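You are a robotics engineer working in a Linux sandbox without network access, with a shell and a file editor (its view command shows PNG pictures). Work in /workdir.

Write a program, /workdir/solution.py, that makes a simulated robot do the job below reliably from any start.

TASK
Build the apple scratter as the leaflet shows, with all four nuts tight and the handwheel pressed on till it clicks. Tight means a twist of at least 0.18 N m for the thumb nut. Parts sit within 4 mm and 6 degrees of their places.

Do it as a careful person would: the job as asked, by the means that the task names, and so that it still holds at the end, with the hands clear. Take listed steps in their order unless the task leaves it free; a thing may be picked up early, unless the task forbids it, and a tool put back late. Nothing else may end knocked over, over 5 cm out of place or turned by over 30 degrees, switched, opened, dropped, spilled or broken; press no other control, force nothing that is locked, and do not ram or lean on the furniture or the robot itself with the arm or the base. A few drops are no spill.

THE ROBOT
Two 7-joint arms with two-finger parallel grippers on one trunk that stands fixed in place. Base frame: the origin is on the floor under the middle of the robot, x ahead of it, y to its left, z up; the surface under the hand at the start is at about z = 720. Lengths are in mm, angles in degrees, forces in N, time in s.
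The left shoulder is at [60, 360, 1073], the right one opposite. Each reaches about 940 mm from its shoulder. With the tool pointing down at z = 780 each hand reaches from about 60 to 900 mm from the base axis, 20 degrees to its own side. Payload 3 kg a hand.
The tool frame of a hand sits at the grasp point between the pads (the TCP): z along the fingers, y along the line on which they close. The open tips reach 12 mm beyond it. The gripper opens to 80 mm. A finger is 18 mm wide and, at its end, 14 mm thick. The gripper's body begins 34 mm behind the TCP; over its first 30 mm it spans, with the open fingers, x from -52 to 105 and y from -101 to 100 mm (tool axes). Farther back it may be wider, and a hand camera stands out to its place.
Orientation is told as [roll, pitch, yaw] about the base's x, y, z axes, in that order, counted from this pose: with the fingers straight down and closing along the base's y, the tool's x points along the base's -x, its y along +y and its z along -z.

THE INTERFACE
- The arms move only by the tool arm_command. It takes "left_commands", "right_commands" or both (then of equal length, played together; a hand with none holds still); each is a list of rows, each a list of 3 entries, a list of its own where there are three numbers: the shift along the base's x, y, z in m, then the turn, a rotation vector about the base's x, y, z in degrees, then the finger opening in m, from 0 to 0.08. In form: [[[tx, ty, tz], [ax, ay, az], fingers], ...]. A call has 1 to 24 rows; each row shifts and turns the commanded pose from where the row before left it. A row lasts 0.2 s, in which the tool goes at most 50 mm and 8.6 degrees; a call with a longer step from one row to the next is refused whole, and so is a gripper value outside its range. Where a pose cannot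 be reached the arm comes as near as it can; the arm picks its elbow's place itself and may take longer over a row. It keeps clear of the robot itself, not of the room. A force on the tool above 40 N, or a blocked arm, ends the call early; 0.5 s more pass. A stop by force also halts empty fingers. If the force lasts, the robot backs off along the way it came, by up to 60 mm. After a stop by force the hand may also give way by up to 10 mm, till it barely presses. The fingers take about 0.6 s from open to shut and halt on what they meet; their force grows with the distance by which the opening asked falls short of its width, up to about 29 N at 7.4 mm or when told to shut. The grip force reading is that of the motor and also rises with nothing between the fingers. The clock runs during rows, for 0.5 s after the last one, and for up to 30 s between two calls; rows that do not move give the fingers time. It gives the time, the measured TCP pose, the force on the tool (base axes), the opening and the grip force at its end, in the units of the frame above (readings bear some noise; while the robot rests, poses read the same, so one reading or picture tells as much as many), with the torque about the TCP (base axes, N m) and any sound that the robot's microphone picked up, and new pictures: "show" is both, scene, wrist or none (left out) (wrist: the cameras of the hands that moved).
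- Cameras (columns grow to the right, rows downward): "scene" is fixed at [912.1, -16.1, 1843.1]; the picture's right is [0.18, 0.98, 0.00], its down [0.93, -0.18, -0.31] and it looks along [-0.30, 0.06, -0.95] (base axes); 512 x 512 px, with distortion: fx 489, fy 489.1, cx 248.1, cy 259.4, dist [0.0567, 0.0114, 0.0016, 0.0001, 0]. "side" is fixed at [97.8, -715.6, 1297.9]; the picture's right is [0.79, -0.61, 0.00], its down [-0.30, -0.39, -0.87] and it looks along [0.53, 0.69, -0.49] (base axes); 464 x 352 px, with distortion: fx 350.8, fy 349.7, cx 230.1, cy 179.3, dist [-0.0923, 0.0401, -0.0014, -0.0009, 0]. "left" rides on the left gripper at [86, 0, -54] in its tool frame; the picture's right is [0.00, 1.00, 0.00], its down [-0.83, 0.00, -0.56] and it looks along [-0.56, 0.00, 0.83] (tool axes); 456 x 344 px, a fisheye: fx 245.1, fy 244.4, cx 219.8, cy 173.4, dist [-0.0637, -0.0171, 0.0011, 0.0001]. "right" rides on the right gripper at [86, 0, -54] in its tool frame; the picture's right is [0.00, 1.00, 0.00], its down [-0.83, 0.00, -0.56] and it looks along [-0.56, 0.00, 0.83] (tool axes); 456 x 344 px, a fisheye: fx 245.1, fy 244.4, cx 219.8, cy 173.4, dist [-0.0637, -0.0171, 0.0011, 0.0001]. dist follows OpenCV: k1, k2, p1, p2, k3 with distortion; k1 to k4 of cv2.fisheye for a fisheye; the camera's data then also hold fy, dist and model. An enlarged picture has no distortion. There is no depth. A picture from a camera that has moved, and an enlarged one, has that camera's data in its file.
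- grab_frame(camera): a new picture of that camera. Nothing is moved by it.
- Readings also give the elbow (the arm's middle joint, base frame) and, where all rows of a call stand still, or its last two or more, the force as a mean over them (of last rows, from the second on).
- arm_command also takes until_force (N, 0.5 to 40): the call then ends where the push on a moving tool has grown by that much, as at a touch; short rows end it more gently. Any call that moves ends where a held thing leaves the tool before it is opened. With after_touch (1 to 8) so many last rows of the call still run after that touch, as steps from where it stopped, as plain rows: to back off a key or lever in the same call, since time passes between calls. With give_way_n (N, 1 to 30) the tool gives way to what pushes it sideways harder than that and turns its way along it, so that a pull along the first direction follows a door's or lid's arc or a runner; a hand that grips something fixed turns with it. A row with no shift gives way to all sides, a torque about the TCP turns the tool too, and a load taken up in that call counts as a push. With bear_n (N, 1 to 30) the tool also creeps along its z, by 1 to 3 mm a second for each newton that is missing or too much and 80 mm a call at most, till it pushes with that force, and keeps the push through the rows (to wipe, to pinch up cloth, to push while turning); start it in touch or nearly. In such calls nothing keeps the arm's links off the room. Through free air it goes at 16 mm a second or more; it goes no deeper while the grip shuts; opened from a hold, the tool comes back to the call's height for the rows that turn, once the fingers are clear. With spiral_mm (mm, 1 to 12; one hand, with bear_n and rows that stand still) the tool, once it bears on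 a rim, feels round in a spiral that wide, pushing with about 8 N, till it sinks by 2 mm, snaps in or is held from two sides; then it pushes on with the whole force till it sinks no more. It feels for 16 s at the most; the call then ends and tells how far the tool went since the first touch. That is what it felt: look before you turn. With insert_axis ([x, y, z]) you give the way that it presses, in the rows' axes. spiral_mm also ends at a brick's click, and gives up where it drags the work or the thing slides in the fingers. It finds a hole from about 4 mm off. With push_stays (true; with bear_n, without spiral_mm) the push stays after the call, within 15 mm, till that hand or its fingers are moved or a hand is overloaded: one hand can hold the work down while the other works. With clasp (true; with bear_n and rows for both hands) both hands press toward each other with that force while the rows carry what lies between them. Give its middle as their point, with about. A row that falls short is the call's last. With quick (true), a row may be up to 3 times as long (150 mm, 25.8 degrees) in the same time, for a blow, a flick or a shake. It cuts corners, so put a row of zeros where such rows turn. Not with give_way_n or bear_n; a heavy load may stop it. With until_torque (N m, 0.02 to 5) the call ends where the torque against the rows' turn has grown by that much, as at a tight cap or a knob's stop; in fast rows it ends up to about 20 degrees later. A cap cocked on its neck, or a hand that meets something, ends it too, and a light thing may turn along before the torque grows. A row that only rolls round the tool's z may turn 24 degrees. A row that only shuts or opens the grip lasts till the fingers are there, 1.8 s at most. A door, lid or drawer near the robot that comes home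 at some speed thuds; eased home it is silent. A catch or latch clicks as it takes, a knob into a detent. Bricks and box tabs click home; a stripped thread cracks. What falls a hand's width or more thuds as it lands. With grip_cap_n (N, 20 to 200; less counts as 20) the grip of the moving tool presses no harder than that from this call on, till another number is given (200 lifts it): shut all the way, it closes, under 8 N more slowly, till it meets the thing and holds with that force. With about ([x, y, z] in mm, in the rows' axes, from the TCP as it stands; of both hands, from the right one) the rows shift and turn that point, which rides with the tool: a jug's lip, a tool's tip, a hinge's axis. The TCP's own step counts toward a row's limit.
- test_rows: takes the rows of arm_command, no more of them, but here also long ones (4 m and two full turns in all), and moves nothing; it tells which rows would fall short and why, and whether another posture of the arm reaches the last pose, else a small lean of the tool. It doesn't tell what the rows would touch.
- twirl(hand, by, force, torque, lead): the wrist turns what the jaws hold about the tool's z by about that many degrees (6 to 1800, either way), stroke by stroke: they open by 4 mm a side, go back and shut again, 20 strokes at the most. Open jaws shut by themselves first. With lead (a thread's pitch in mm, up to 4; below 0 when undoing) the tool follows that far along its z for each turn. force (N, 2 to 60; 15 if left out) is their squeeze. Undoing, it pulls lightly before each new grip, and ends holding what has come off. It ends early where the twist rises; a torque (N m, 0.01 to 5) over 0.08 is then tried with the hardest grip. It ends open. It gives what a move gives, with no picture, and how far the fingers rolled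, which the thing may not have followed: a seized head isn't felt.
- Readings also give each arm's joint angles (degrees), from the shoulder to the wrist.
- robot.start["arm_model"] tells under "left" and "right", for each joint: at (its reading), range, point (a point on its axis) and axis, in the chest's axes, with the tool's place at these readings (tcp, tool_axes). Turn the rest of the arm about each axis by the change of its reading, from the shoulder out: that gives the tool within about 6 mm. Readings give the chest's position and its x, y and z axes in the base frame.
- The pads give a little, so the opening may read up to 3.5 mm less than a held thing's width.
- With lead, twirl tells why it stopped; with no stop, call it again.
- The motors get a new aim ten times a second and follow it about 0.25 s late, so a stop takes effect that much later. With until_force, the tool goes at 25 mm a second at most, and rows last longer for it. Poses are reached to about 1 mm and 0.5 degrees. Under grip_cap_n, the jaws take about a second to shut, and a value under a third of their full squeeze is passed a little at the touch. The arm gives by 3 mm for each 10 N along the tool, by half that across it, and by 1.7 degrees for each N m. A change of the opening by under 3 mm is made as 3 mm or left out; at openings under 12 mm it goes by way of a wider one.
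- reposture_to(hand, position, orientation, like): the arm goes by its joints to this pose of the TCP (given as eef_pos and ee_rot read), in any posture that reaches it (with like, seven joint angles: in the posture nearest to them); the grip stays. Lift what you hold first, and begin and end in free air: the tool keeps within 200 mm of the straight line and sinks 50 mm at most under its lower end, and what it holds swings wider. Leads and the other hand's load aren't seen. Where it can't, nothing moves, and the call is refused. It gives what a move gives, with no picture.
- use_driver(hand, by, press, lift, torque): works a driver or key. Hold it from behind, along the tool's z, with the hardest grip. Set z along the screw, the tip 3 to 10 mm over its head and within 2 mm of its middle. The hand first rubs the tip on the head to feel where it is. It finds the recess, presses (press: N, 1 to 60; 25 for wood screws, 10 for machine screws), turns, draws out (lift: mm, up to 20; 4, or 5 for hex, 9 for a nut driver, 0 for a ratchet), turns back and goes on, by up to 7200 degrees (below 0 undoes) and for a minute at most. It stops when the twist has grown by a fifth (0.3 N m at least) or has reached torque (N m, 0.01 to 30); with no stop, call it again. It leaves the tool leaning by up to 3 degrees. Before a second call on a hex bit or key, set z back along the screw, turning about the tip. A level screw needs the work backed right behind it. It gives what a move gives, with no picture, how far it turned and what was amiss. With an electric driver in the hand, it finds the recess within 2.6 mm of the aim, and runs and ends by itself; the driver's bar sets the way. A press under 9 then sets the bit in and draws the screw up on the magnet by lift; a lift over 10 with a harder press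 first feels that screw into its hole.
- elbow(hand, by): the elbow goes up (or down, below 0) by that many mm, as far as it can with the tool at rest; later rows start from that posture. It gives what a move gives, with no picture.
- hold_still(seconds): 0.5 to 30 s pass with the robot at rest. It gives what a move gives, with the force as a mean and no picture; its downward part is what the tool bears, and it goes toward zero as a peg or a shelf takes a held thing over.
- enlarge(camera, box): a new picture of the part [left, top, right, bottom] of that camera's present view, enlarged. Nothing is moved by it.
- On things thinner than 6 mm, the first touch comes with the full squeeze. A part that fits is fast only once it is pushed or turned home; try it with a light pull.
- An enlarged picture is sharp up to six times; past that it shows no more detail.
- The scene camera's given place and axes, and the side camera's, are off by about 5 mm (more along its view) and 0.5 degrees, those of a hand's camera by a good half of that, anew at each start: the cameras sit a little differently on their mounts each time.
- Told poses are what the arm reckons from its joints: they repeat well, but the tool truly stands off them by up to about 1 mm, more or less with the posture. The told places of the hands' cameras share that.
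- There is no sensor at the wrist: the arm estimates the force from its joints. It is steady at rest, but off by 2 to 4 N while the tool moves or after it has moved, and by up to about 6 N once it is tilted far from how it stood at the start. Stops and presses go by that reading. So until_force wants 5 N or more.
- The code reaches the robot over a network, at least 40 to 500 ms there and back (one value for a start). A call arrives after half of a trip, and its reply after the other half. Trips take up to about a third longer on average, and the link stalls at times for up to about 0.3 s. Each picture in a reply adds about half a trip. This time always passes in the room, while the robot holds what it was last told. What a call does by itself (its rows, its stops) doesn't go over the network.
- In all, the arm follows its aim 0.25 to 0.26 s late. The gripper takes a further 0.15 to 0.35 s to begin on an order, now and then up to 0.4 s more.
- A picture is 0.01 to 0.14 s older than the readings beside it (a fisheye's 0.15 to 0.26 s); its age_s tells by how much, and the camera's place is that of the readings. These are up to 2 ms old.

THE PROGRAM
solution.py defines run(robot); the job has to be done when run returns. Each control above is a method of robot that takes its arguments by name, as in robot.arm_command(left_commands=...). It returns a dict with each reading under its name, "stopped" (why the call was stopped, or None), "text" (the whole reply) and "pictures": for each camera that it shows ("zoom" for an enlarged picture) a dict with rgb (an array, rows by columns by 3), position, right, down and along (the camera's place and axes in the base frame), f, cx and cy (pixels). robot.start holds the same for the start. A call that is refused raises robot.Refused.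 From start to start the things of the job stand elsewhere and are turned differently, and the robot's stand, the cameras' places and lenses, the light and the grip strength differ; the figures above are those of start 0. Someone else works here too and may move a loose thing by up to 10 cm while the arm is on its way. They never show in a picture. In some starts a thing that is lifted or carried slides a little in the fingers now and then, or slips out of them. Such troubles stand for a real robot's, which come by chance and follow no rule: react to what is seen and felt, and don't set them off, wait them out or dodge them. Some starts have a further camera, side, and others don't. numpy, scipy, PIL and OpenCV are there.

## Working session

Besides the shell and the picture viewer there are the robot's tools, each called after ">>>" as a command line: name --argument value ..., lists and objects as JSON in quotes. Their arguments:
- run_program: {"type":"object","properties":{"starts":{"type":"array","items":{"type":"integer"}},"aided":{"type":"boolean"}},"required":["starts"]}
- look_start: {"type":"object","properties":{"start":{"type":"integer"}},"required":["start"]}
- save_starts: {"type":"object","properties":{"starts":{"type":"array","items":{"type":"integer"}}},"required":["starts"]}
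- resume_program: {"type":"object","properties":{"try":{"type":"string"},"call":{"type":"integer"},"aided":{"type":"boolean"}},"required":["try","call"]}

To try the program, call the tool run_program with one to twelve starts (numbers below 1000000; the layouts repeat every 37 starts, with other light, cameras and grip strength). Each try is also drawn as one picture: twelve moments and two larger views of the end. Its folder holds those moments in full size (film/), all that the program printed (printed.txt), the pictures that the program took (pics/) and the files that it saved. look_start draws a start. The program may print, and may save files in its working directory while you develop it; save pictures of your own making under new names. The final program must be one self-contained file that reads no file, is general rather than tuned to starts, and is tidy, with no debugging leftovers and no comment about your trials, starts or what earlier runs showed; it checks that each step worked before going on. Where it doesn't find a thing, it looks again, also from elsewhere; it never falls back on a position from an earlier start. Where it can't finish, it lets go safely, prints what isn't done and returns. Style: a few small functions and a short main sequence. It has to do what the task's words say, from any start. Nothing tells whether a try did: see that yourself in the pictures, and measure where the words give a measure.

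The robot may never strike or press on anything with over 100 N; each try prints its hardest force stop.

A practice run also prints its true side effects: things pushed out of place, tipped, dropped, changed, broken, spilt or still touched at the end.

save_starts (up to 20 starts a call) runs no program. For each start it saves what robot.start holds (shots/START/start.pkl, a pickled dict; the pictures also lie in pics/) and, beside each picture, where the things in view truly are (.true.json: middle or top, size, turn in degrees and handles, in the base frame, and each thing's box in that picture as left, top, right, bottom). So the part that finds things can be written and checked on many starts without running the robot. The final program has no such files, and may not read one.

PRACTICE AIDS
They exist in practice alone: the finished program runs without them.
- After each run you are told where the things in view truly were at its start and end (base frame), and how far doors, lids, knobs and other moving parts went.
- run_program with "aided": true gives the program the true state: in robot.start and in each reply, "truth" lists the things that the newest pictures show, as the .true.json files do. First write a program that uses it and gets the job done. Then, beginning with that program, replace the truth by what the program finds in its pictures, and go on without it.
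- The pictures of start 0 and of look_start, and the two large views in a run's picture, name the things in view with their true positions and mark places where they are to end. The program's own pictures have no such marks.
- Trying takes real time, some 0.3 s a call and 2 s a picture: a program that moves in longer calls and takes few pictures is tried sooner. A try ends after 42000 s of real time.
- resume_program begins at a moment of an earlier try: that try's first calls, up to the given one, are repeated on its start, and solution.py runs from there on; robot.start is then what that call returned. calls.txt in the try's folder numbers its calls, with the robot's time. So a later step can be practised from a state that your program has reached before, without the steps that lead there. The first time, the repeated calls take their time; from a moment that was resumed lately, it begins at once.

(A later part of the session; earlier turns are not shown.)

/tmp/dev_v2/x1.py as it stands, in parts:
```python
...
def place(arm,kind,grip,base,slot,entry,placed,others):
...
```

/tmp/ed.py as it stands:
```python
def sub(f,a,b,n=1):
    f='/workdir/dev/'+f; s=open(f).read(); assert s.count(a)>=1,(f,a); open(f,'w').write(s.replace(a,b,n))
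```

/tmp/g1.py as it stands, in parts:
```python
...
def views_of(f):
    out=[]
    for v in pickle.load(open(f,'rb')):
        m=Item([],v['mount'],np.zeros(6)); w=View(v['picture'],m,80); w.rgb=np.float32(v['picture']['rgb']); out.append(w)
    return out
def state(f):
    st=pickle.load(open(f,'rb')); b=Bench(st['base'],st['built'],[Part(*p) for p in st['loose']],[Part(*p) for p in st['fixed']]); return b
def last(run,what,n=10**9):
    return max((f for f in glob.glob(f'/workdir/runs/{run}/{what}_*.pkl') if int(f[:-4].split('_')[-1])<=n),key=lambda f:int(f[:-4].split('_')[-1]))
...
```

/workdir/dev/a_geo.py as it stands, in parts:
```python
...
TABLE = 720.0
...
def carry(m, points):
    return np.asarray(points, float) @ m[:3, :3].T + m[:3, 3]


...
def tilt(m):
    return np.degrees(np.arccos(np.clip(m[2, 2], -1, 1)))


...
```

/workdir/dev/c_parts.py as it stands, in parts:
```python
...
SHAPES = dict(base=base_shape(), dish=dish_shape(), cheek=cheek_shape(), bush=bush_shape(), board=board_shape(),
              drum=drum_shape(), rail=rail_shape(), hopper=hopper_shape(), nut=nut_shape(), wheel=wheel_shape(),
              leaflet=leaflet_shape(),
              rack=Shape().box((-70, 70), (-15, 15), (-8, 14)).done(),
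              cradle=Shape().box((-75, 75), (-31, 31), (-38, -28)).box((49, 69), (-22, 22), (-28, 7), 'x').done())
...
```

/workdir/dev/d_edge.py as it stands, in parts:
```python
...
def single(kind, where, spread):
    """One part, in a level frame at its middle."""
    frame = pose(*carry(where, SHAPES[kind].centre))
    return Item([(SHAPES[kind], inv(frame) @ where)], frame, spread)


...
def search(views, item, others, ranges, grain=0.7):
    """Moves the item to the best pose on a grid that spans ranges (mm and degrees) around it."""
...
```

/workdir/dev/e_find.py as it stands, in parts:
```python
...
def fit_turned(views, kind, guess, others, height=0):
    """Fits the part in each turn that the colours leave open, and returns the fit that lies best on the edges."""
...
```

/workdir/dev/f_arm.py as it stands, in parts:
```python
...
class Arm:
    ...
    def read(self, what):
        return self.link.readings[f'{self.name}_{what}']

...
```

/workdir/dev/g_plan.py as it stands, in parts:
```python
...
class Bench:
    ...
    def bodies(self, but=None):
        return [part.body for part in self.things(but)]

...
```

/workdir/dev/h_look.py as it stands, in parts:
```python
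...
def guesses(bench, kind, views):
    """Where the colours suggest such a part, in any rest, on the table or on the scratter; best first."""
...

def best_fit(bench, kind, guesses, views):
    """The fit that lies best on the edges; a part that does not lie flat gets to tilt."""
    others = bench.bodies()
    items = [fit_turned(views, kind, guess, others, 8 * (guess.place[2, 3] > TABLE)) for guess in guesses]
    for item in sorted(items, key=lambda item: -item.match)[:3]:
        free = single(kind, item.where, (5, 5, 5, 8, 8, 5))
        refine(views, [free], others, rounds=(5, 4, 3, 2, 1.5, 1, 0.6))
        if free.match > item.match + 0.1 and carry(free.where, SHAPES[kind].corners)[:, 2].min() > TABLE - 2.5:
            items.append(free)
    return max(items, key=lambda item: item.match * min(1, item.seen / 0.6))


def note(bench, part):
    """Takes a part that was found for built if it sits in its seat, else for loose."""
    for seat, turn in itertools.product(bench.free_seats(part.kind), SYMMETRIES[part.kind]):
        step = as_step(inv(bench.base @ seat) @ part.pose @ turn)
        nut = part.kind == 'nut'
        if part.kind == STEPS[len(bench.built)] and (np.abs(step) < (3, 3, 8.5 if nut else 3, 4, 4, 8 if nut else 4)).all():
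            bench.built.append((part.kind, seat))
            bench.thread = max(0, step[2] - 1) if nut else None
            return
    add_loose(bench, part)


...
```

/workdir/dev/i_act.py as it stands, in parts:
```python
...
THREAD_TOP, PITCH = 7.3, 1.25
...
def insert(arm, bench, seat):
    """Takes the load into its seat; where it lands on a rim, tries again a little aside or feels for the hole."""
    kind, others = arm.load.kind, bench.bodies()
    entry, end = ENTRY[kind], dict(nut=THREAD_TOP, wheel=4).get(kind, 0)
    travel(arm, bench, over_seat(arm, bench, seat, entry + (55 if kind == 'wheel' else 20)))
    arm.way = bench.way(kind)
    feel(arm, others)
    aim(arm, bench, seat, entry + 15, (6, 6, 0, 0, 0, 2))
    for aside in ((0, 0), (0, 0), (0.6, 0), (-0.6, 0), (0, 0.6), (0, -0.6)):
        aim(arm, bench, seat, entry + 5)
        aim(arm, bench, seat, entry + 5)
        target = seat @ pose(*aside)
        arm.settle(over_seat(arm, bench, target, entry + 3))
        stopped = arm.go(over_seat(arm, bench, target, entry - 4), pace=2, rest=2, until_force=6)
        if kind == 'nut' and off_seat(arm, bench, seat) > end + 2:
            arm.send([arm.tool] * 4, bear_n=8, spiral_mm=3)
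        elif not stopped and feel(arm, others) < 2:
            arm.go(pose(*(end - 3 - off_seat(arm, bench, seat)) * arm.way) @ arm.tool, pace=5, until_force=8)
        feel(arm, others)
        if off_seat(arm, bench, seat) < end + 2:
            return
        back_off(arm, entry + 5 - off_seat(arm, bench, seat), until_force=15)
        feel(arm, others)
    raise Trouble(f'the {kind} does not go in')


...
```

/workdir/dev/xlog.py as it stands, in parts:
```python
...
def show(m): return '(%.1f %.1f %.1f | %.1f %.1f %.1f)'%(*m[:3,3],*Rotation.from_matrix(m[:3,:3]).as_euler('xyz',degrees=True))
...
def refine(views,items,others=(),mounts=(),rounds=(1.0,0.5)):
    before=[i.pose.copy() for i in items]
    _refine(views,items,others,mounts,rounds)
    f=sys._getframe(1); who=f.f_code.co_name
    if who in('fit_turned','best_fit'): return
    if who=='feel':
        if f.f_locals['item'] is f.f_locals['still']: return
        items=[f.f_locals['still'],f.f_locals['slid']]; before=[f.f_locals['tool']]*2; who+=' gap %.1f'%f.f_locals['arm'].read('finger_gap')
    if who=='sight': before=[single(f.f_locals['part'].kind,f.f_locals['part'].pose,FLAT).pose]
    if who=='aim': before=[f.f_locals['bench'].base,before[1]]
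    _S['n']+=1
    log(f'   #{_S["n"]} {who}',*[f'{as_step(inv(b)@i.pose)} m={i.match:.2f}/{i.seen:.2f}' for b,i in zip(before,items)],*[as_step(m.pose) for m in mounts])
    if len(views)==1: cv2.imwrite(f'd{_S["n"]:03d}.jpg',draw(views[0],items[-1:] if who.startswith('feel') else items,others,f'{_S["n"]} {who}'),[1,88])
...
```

>>> run_program --starts '[74,89]'

```text
start 74: the program ran to its end; ended at 2373 s after 1078 calls; force stops 0; side effects: none; picture: runs/025_start74/film.png
truly, at the start (base frame, mm): scratter base middle [624.0, 47.0, 801.0], turned -102.0 degrees; pulp dish middle [713.0, 443.0, 735.0], turned 170.0 degrees; oak cheek middle [566.0, 181.0, 770.0], turned -93.0 degrees; top rail middle [585.0, -92.0, 731.0], turned -94.0 degrees; bronze bush middle [439.0, 39.0, 733.0], turned -150.0 degrees; oak cheek middle [571.0, 238.0, 770.0], turned 90.0 degrees; top rail middle [508.0, -144.0, 731.0], turned -90.0 degrees; bronze bush middle [317.0, -88.0, 733.0], turned -82.0 degrees; breast board middle [550.0, 350.0, 768.0], turned 0.0 degrees; breast board middle [550.0, 310.0, 768.0], turned 0.0 degrees; studded drum middle [741.0, 259.0, 758.0], turned 180.0 degrees; green hopper middle [526.0, -296.0, 751.0], turned 30.0 degrees; thumb nut middle [640.0, -143.0, 731.0], turned 31.0 degrees; thumb nut middle [786.0, -4.0, 731.0], turned -24.0 degrees; thumb nut middle [790.0, -60.0, 731.0], turned -126.0 degrees; thumb nut middle [786.0, 98.0, 731.0], turned -17.0 degrees
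truly, at the end (base frame, mm): scratter base middle [625.0, 47.0, 801.0], turned -103.0 degrees; pulp dish middle [626.0, 47.0, 750.0], turned 77.0 degrees; oak cheek middle [638.0, 105.0, 790.0], turned 77.0 degrees; top rail middle [639.0, 105.0, 851.0], turned 77.0 degrees; bronze bush middle [612.0, -11.0, 827.0], turned 77.0 degrees; oak cheek middle [612.0, -11.0, 790.0], turned -103.0 degrees; top rail middle [612.0, -11.0, 851.0], turned -103.0 degrees; bronze bush middle [639.0, 106.0, 827.0], turned -103.0 degrees; breast board middle [662.0, 38.0, 820.0], turned -103.0 degrees; breast board middle [588.0, 55.0, 820.0], turned -103.0 degrees; studded drum middle [621.0, 31.0, 833.0], turned 167.0 degrees; green hopper middle [626.0, 48.0, 893.0], turned 77.0 degrees; thumb nut middle [689.0, -29.0, 881.0], turned -167.0 degrees; thumb nut middle [560.0, 124.0, 881.0], turned 81.0 degrees; thumb nut middle [533.0, 7.0, 881.0], turned -103.0 degrees; thumb nut middle [716.0, 88.0, 881.0], turned -78.0 degrees
Trouble: the hopper is not where it was
The scratter is built.

start 89: the program ran to its end; ended at 2108 s after 997 calls; force stops 0; side effects: none; picture: runs/025_start89/film.png
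truly, at the start (base frame, mm): scratter base middle [667.0, 71.0, 801.0], turned -94.0 degrees; pulp dish middle [524.0, 436.0, 735.0], turned 93.0 degrees; oak cheek middle [655.0, 199.0, 770.0], turned -95.0 degrees; top rail middle [711.0, -64.0, 731.0], turned -87.0 degrees; bronze bush middle [448.0, 2.0, 733.0], turned -166.0 degrees; oak cheek middle [645.0, 254.0, 770.0], turned 90.0 degrees; top rail middle [507.0, -203.0, 731.0], turned 148.0 degrees; bronze bush middle [465.0, -70.0, 733.0], turned -34.0 degrees; breast board middle [650.0, 350.0, 768.0], turned 0.0 degrees; breast board middle [650.0, 310.0, 768.0], turned 0.0 degrees; studded drum middle [841.0, 259.0, 758.0], turned 180.0 degrees; green hopper middle [686.0, -286.0, 751.0], turned -20.0 degrees; thumb nut middle [874.0, 43.0, 731.0], turned -82.0 degrees; thumb nut middle [796.0, -111.0, 731.0], turned -164.0 degrees; thumb nut middle [729.0, -134.0, 731.0], turned -44.0 degrees; thumb nut middle [818.0, -177.0, 731.0], turned -91.0 degrees
truly, at the end (base frame, mm): scratter base middle [665.0, 72.0, 801.0], turned -94.0 degrees; pulp dish middle [666.0, 71.0, 750.0], turned -94.0 degrees; oak cheek middle [670.0, 131.0, 790.0], turned 86.0 degrees; top rail middle [670.0, 131.0, 851.0], turned -94.0 degrees; bronze bush middle [670.0, 131.0, 827.0], turned -94.0 degrees; oak cheek middle [661.0, 11.0, 790.0], turned -94.0 degrees; top rail middle [661.0, 11.0, 851.0], turned -94.0 degrees; bronze bush middle [662.0, 11.0, 827.0], turned 86.0 degrees; breast board middle [628.0, 74.0, 820.0], turned -94.0 degrees; breast board middle [704.0, 69.0, 820.0], turned -94.0 degrees; studded drum middle [665.0, 54.0, 833.0], turned 176.0 degrees; green hopper middle [666.0, 71.0,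 893.0], turned 86.0 degrees; thumb nut middle [917.0, -13.0, 731.0], turned -80.0 degrees; thumb nut middle [741.0, 6.0, 881.0], turned -83.0 degrees; thumb nut middle [581.0, 17.0, 881.0], turned -86.0 degrees; thumb nut middle [589.0, 137.0, 881.0], turned -129.0 degrees
Trouble: the nut is not where it was
Trouble: no way to take a nut to its place
Trouble: no way to take a nut to its place
Trouble: no way to take a nut to its place
Trouble: no way to take a nut to its place
Trouble: no way to take a nut to its place
Trouble: no way to take a nut to its place
Trouble: no way to take a nut to its place
Trouble: no way to take a nut to its place
Not done: nut, wheel
```

```bash
cd /workdir; python3 /tmp/steps.py 025_start74 025_start89 | cut -c1-260; grep -n 'GUESSES\|BEST\|TROUBLE\|FOUND' runs/025_start89/log.txt | cut -c1-250 | head -20
```

```text
== 025_start74
52 83s S cheek r 11.0 {drift 30 -> 2 } | sight 0.87 f.85 f.90 | sight 0.90
80 153s S nut l 9.9 | sight 0.83 f.90 f.93 | sight 0.88
109 216s S rail l 9.6 | sight 0.89 f.93 f.95 | sight 0.91
134 268s S nut l 7.8 | sight 0.86 f.93 f.93 S | sight 0.91
159 316s S nut r 7.7 | sight 0.81 f.84(2.8) f.85 | sight 0.86
184 364s F dish l 7.7 | sight 0.75 f.86 f.88 a.71 a.69 a.70 f.86 <1.2> S f.88 <0.0> seen 0.90 0.4 0.7 -0.6
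226 437s F cheek r 7.3 | sight 0.90 f.89 f.84 a.72 a.73 a.68 f.84 <136.6> f.80 <-0.2> seen 0.81 0.7 -0.7 -0.1
275 529s F cheek l 6.0 | sight 0.90 f.89 f.88 a.74 a.72 a.74 f.87 <136.9> f.89 <-0.1> seen 0.87 -0.6 0.0 -0.5
317 610s F bush r 5.9 {drift 18 -> 18} | sight 0.87 f.87 f.90 a.70 a.69 a.69 f.91 <22.6> S f.95 <20.3> <20.3> f.91 a.72 a.69 f.89 <22.1> f.98 <0.6> seen 0.83 0.6 0.1 0.3
379 714s F bush l 5.4 {drift 40 -> 1 } | sight 0.91 f.89 f.91 a.70 a.70 a.69 f.96 <21.6> S f.97 <0.7> seen 0.85 0.4 -0.8 -0.6
422 793s F board l 6.0 | sight 0.87 f.97 f.90 a.73 a.73 a.73 f.90 <57.5> S f.91 <1.5> seen 0.91 -0.8 0.2 0.5
451 838s F board l 6.0 | sight 0.88 f.95 f.93 a.74 a.73 a.73 f.89 <56.2> f.92(1.3) <0.5> seen 0.94 0.2 -0.2 -0.2
489 901s F drum l 9.6 | sight 0.77 f.71(1.2) f.77 a.68 a.69 a.69 f.77 <30.2> S f.78 <2.1> <2.1> f.78 a.70 a.69 f.79 <30.5> S f.78 <2.1> <2.1> f.75 a.71 a.70 f.79 <29.9> S f.78 <1.8> <1.8> f.78 a.70 a.69 f.78 <29.5> S f.80 <1.7> seen 0.78 -0.9 0.9 -1.0
572 1035s F rail l 4.9 | sight 0.82 f.90 f.92 a.76 a.77 a.77 f.89 <36.8> S f.88 <0.3> seen 0.84 -0.0 -0.4 -0.1
606 1091s F rail l 4.8 | sight 0.83 f.92 f.93 a.75 a.76 a.76 f.92 <37.2> S f.89 <0.7> seen 0.88 0.2 -0.1 0.6
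646 1162s F hopper r 5.3 | sight 0.13 !!in pick the hopper is not where it was {BEST hopper (579.9 -282.4 719.7 | -0.0 -0.0 30.9) m=0.72/1.63}
690 1226s F hopper r 6.0 | sight 0.76 f.60 f.67 a.72 a.70 a.71 f.70 <15.1> f.58 <1.0> seen 0.70 0.9 0.3 -0.0
733 1301s F nut l 9.1 {drift 27 -> 3 } | sight 0.86 f.91 f.94 a.67 a.68 a.69 S <8.2> f.91 <8.1>
780 1391s T [60. 8 
822 1632s F nut r 7.1 {drift 32 -> 5 } | sight 0.87 f.93 f.90 a.66 a.68 a.68 S <8.0> f.91 <8.3>
859 1701s T [-60. - 
890 1855s F nut r 7.2 | sight 0.82 f.90 f.90 a.69 a.68 a.69 S <7.6> f.92 <7.6>
923 1914s T [ 6 
950 2044s F nut l 7.1 {drift 30 -> 1 } | sight 0.87 f.93 f.92 a.75 a.75 a.75 S <7.4> f.94 <7.7>
990 2118s T [-60. 8 
1019 2259s F wheel r 6.9 | sight 0.72 f.76 {drift 50 -> 0 } f.80 a.61(3.1) a.63 a.63 f.79 <17.0> f.78 <1.3> STOP:None heard snap F [-0.1, 16.7, 5.1] T [0.16, -0.43, 0.21] at [644.0, 1
== 025_start89
53 89s S rail l 10.5 | sight 0.89 f.94 f.93 | sight 0.93
74 146s S wheel r -1.6 | sight 0.74 f.73 f.76 S | sight 0.76
105 218s S nut l -1.7 | sight 0.13 !!in pick the nut is not where it was {BEST nut (916.7 -12.1 722.9 | -0.9 -1.6 0.0) m=0.49/1.48}
154 321s F dish l 5.1 | sight 0.61 f.83(1.6) f.89 a.81 a.80 a.80 f.89 <1.3> f.89 <0.6> seen 0.89 0.6 0.1 -0.1
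190 392s F cheek l 7.8 | sight 0.88 f.83 f.92 a.72 a.73 a.74 f.93 <137.5> S f.92 <0.2> seen 0.89 0.2 0.6 0.0
237 478s F cheek l 7.5 | sight 0.90 f.88 f.91 a.74 a.74 a.73 f.91 <136.8> f.89 <-0.2> seen 0.85 0.6 -0.3 -0.2
282 562s F bush l 5.9 | sight 0.90 f.86 f.90 a.75 a.76 a.76 f.90 <22.5> S f.98 <0.2> seen 0.82 0.6 0.0 -1.1
324 638s F bush l 5.7 | sight 0.93 f.90 f.91 a.70 a.70 a.69 f.91 <22.5> S f.94 <20.1> <20.1> f.91 a.71 a.71 f.91 <22.2> S f.97 <0.2> seen 0.78 -0.5 0.2 0.3
377 728s F board l 7.2 | sight 0.87 f.97 f.91 a.79 a.79 a.79 f.92 <56.3> f.92 <0.8> seen 0.87 0.5 0.2 -0.3
412 787s F board l 7.2 | sight 0.88 f.95 f.93 a.78 a.78 a.77 f.93 <56.4> f.92 <-0.5> seen 0.90 0.1 0.3 -0.4
456 868s F drum l 5.8 | sight 0.76 f.59(10.4) f.70(4.0) a.74 a.70 a.71 f.72 <33.6> f.55(5.7) <12.2> <12.2> f.82(5.6) a.74 a.74 f.80 <31.5> f.78 <0.4> seen 0.78 0.6 0.3 -0.6
512 968s F rail l 4.9 | sight 0.89 f.92 f.92 a.76 a.76 a.75 f.91 <36.5> f.90 <-0.2> seen 0.82 -0.1 -0.1 0.7
543 1018s F rail l 4.9 | sight 0.95 f.95 f.94 a.82 a.81 a.82 f.95 <37.1> S f.94 <0.2> seen 0.93 0.4 -0.5 -0.4
587 1101s F hopper r 7.4 | sight 0.74 f.57 f.69 a.72 a.73 a.74 f.69 <15.3> f.56 <0.3> seen 0.71 0.4 0.4 -0.4
635 1188s F nut r 9.2 | sight 0.78 f.93 f.93 a.70 a.71 a.71 S <7.7> f.92 <8.2>
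666 1243s T [60. 8 
697 1406s F nut r 8.6 | sight 0.80 f.91 f.91 a.66 a.67 a.67 S <7.2> f.92 <7.6>
734 1475s T [ 6 
760 1606s F nut r 7.6 | sight 0.84 f.89 f.90 a.65 a.71 a.70 S <11.3> {SPIRAL time_s:} STOP:stopped in row 4 (right hand): it sank and bears again, or is held fro f.92 <7.7>
798 1683s T [-60. -  !!in next_move no way to take a nut to its place !!in next_move no way to take a nut to its place !!in next_move no way to take a nut to its place !!in next_move no way to take a nut to its place !!in next_move no way to take a nut to its 
2:[53 89s] FOUND [] built 0 base (667.3 71.6 719.1 | 0.0 0.0 -93.7) hopper(687,-287,160) cheek(646,254,90) cheek(655,198,-95) dish(525,433,92) board(650,309,-0) board(650,349,0) drum(841,274,-90) rail(712,-63,93) rail(507,-204,148) wheel(946,-245,151
16:[115 248s] TROUBLE in pick the nut is not where it was
18:[140 298s] GUESSES nut 0.82(920,-12,0,90) 0.73(920,-12,0,0) 0.72(920,-12,0,180) 0.36(209,36,0,90) 0.35(206,33,0,180) 0.34(722,231,0,90)
19:[154 321s] BEST nut (916.7 -12.1 722.9 | -0.9 -1.6 0.0) m=0.49/1.48
20:[154 321s] FOUND [] built 0 base (667.7 72.0 719.3 | 0.0 0.0 -93.6) hopper(687,-287,160) cheek(646,254,90) cheek(655,198,-95) dish(525,433,92) board(650,309,-0) board(650,349,0) drum(841,274,-90) rail(507,-204,148) bush(466,-71,147) bush(449,2,14)
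251:[826 1818s] TROUBLE in next_move no way to take a nut to its place
253:[852 1856s] FOUND [] built 14 base (665.7 71.2 719.3 | 0.0 0.0 -93.8) wheel(399,181,44) nut(917,-12,0) leaflet(950,177,-3) rack(650,309,-0) rack(650,349,0) cradle(841,274,-90)
254:[852 1856s] TROUBLE in next_move no way to take a nut to its place
256:[876 1902s] FOUND [] built 14 base (666.1 71.5 719.4 | 0.0 0.0 -94.0) wheel(399,181,44) nut(917,-12,0) leaflet(950,177,-3) rack(650,309,-0) rack(650,349,0) cradle(841,274,-90)
257:[876 1902s] TROUBLE in next_move no way to take a nut to its place
259:[897 1939s] FOUND [] built 14 base (666.0 71.2 719.4 | 0.0 0.0 -93.9) wheel(399,181,44) nut(917,-12,0) leaflet(950,177,-3) rack(650,309,-0) rack(650,349,0) cradle(841,274,-90)
260:[897 1939s] TROUBLE in next_move no way to take a nut to its place
262:[922 1980s] FOUND [] built 14 base (665.7 71.5 719.0 | 0.0 0.0 -93.8) wheel(399,181,44) nut(917,-12,0) leaflet(950,177,-3) rack(650,309,-0) rack(650,349,0) cradle(841,274,-90)
263:[922 1980s] TROUBLE in next_move no way to take a nut to its place
265:[948 2018s] FOUND [] built 14 base (665.5 71.3 719.4 | 0.0 0.0 -93.8) wheel(399,181,44) nut(917,-12,0) leaflet(950,177,-3) rack(650,309,-0) rack(650,349,0) cradle(841,274,-90)
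266:[948 2018s] TROUBLE in next_move no way to take a nut to its place
268:[972 2063s] FOUND [] built 14 base (666.2 71.5 719.5 | 0.0 0.0 -94.0) wheel(399,181,44) nut(917,-12,0) leaflet(950,177,-3) rack(650,309,-0) rack(650,349,0) cradle(841,274,-90)
269:[972 2063s] TROUBLE in next_move no way to take a nut to its place
271:[995 2102s] FOUND [] built 14 base (666.0 71.3 719.4 | 0.0 0.0 -93.9) wheel(399,181,44) nut(917,-12,0) leaflet(950,177,-3) rack(650,309,-0) rack(650,349,0) cradle(841,274,-90)
272:[995 2102s] TROUBLE in next_move no way to take a nut to its place
```

View /workdir/runs/025_start74/film.png

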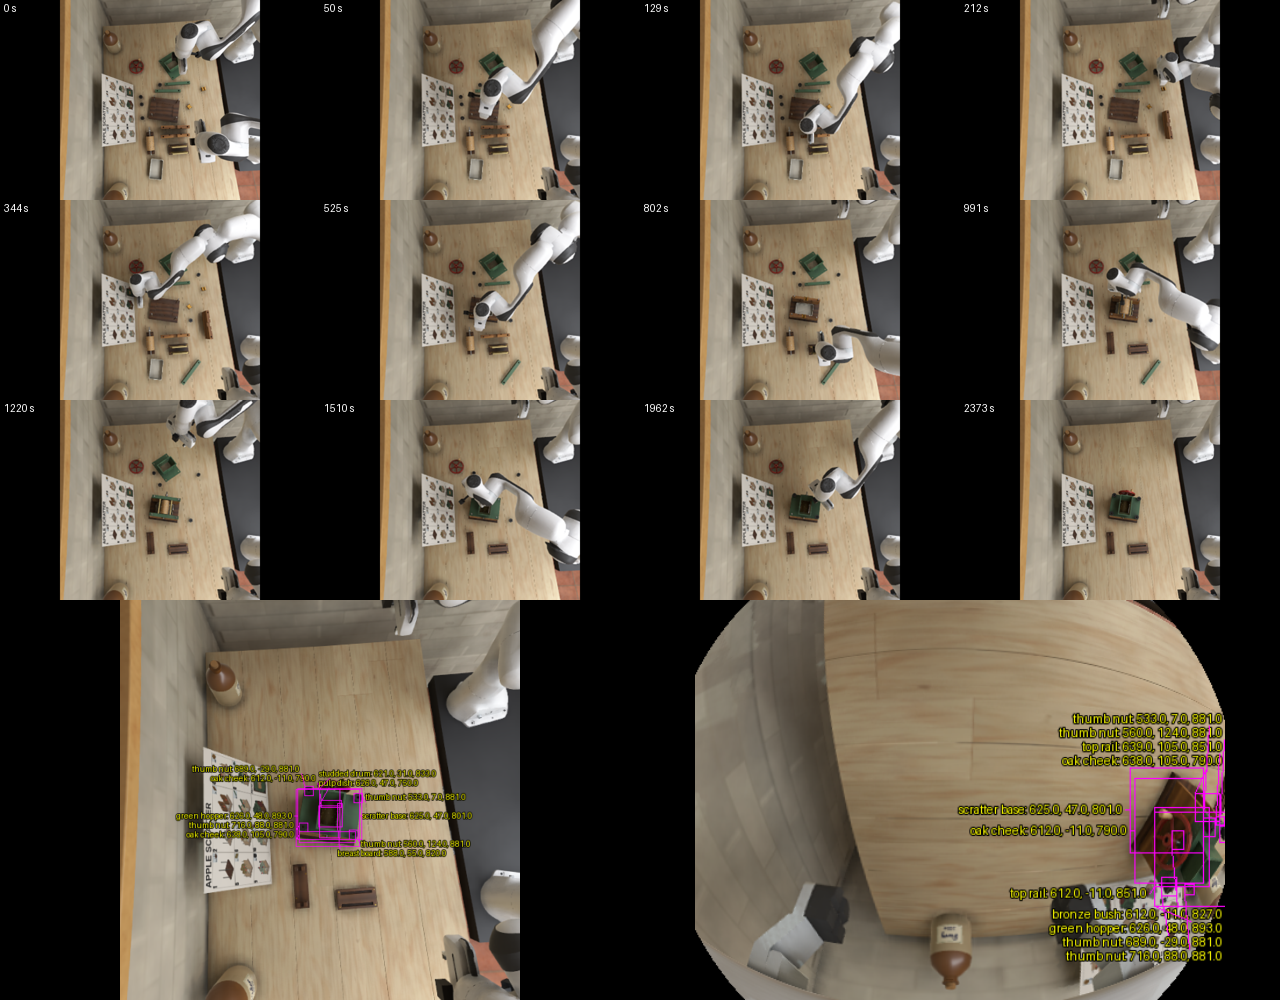

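```bash
cd /workdir; ls runs/025_start89/*.pkl runs/025_start89/best* | grep -v state_ ; cat /tmp/g1.py; cp runs/025_start89/best_154.jpg /tmp/a.jpg
```

```text
runs/025_start89/best_154.jpg
runs/025_start89/close_154.pkl
runs/025_start89/views_140.pkl
exec(open('/workdir/dev/dv.py').read()); exec(open('/workdir/dev/xtruth.py').read())
def views_of(f):
    out=[]
    for v in pickle.load(open(f,'rb')):
        m=Item([],v['mount'],np.zeros(6)); w=View(v['picture'],m,80); w.rgb=np.float32(v['picture']['rgb']); out.append(w)
    return out
def state(f):
    st=pickle.load(open(f,'rb')); b=Bench(st['base'],st['built'],[Part(*p) for p in st['loose']],[Part(*p) for p in st['fixed']]); return b
def last(run,what,n=10**9):
    return max((f for f in glob.glob(f'/workdir/runs/{run}/{what}_*.pkl') if int(f[:-4].split('_')[-1])<=n),key=lambda f:int(f[:-4].split('_')[-1]))
if sys.argv[0].endswith('g1.py'):
  for run,kind in (('022_start57','dish'),('022_start37','wheel'),('022_start40','nut')):
    b=state(last(run,'state')); v=views_of(last(run,'views'))
    if kind=='nut': print([p.pose[:2,3].round() for p in b.loose if p.kind=='nut']); b.loose=[p for p in b.loose if p.kind!='nut' or p.pose[0,3]<750]
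    else: b.loose=[p for p in b.loose if p.kind!=kind]
    t=time.time(); G=guesses(b,kind,v); print(run,kind,len(v),f'{time.time()-t:.0f}s',' '.join(f'{g.score:.2f}({g.place[0,3]:.0f},{g.place[1,3]:.0f},{g.place[2,3]-TABLE:.0f},{tilt(g.look.rest):.0f})' for g in G[:8]))
    if G:
        near=[g for g in G if np.linalg.norm(g.place[:2,3]-G[0].place[:2,3])<15+.6*SHAPES[kind].size]; t=time.time()
        vv=sorted(v,key=lambda w:-trust(w,G[0].place[None,:3,3])[0])[:4]
        r=best_fit(b,kind,near,vv); print('   ',show(r.where),show(inv(b.base)@r.where),'%.2f/%.2f'%(r.match,r.seen),f'{time.time()-t:.0f}s')
```

View /tmp/a.jpg

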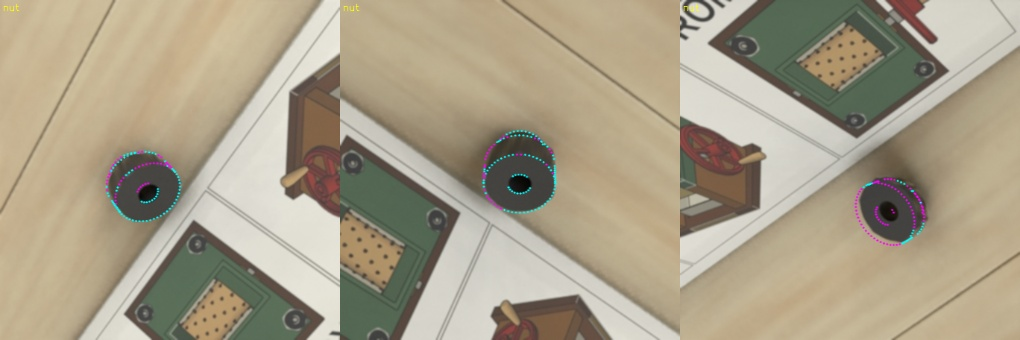

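```bash
cd /workdir; python3 - <<'EOF'
exec(open('/tmp/ed.py').read())
s=open('dev/h_look.py').read()
a=s.index('def best_fit('); b=s.index('def note(')
s=s[:a]+'''def judged(views, kind, item, others):
    """The fit with its match taken in each view apart, since the views disagree a little on places."""
    apart = [single(kind, item.where, (2, 2, 0.3, 0, 0, 0)) for _ in views]
    for view, copy in zip(views, apart):
        search([view], copy, others, np.array([3, 3, 0, 0, 0, 0]))
        refine([view], [copy], others)
    item.match = sum(copy.match * copy.seen for copy in apart) / max(0.6, sum(copy.seen for copy in apart))
    return item


def best_fit(bench, kind, guesses, views):
    """The fit that lies best on the edges; a part that does not lie flat gets to tilt."""
    others = bench.bodies()
    items = [judged(views, kind, fit_turned(views, kind, guess, others, 8 * (guess.place[2, 3] > TABLE)), others)
             for guess in guesses]
    for item in sorted(items, key=lambda item: -item.match)[:3]:
        free = single(kind, item.where, (5, 5, 5, 8, 8, 5))
        refine(views, [free], others, rounds=(5, 4, 3, 2, 1.5, 1, 0.6))
        judged(views, kind, free, others)
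        if free.match > item.match + 0.1 and carry(free.where, SHAPES[kind].corners)[:, 2].min() > TABLE - 2.5:
            items.append(free)
    return max(items, key=lambda item: item.match)


'''+s[b:]
open('dev/h_look.py','w').write(s)
sub('i_act.py',"dict(nut=THREAD_TOP, wheel=4)","dict(nut=THREAD_TOP, wheel=4, drum=1.2)")
sub('xlog.py',"if who in('fit_turned','best_fit'): return","if who in('fit_turned','best_fit','judged'): return")
EOF
cat > /tmp/g2.py <<'EOF'
exec(open('/tmp/g1.py').read())
run,kind,n=sys.argv[1],sys.argv[2],int(sys.argv[3])
b=state(last(run,'state',n)); v=views_of(last(run,'views',n)); c=views_of(last(run,'close',n))
G=guesses(b,kind,v); near=[g for g in G if np.linalg.norm(g.place[:2,3]-G[0].place[:2,3])<15+.6*SHAPES[kind].size]
for g in near:
    it=fit_turned(c,kind,g,b.bodies(),8*(g.place[2,3]>TABLE)); m=it.match; judged(c,kind,it,b.bodies()); print('%.2f'%g.score,show(it.where),'%.2f -> %.2f'%(m,it.match))
t=time.time(); r=best_fit(b,kind,near,c); print(show(r.where),r.match,time.time()-t)
EOF
python3 /tmp/g2.py 025_start89 nut 154; ls runs/025_start74/close*;  python3 /tmp/g2.py 025_start74 hopper 690; ./build.sh dev/xlog.py
```

```text
0.34 (205.9 33.1 742.0 | 180.00 0.00 180.00) 0.00 -> 0.00
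0.34 (223.0 36.1 732.8 | 0.00 -90.00 0.00) 0.00 -> 0.00
0.29 (212.0 39.0 720.0 | 0.00 0.00 0.00) 0.00 -> 0.00
(205.9 33.1 742.0 | 180.00 0.00 180.00) 0.0 0.7803559303283691
runs/025_start74/close_690.pkl
0.24 (638.7 -383.2 719.9 | 0.00 -0.00 30.23) 0.17 -> 0.19
(638.7 -383.2 719.9 | 0.00 -0.00 30.23) 0.19176727367567087 0.2792325019836426<sys>:0: UserWarning: Gimbal lock detected. Setting third angle to zero since it is not possible to uniquely determine all angles.
```

```bash
cd /workdir; sed -i "s/state(last(run,'state',n))/state(last(run,'state',n-1))/" /tmp/g2.py; python3 -W ignore /tmp/g2.py 025_start89 nut 154; python3 -W ignore /tmp/g2.py 025_start74 hopper 690
```

```text
0.81 (907.0 -7.4 732.9 | 154.55 -90.00 0.00) 0.28 -> 0.30
0.72 (917.8 -12.6 720.2 | -0.00 -0.00 0.00) 0.37 -> 0.75
0.70 (923.5 -15.5 742.0 | 180.00 -0.00 -34.67) 0.27 -> 0.30
(917.8 -12.6 720.2 | -0.00 -0.00 0.00) 0.747735250737938 2.5886893272399902
0.73 (579.9 -282.4 719.7 | -0.00 -0.00 30.90) 0.72 -> 0.73
0.49 (615.0 -294.5 719.9 | 0.00 0.00 120.78) 0.29 -> 0.33
0.46 (587.3 -247.9 720.0 | -0.00 0.00 122.20) 0.33 -> 0.35
(579.9 -282.4 719.7 | -0.00 -0.00 30.90) 0.7339530908137416 0.9399173259735107
```

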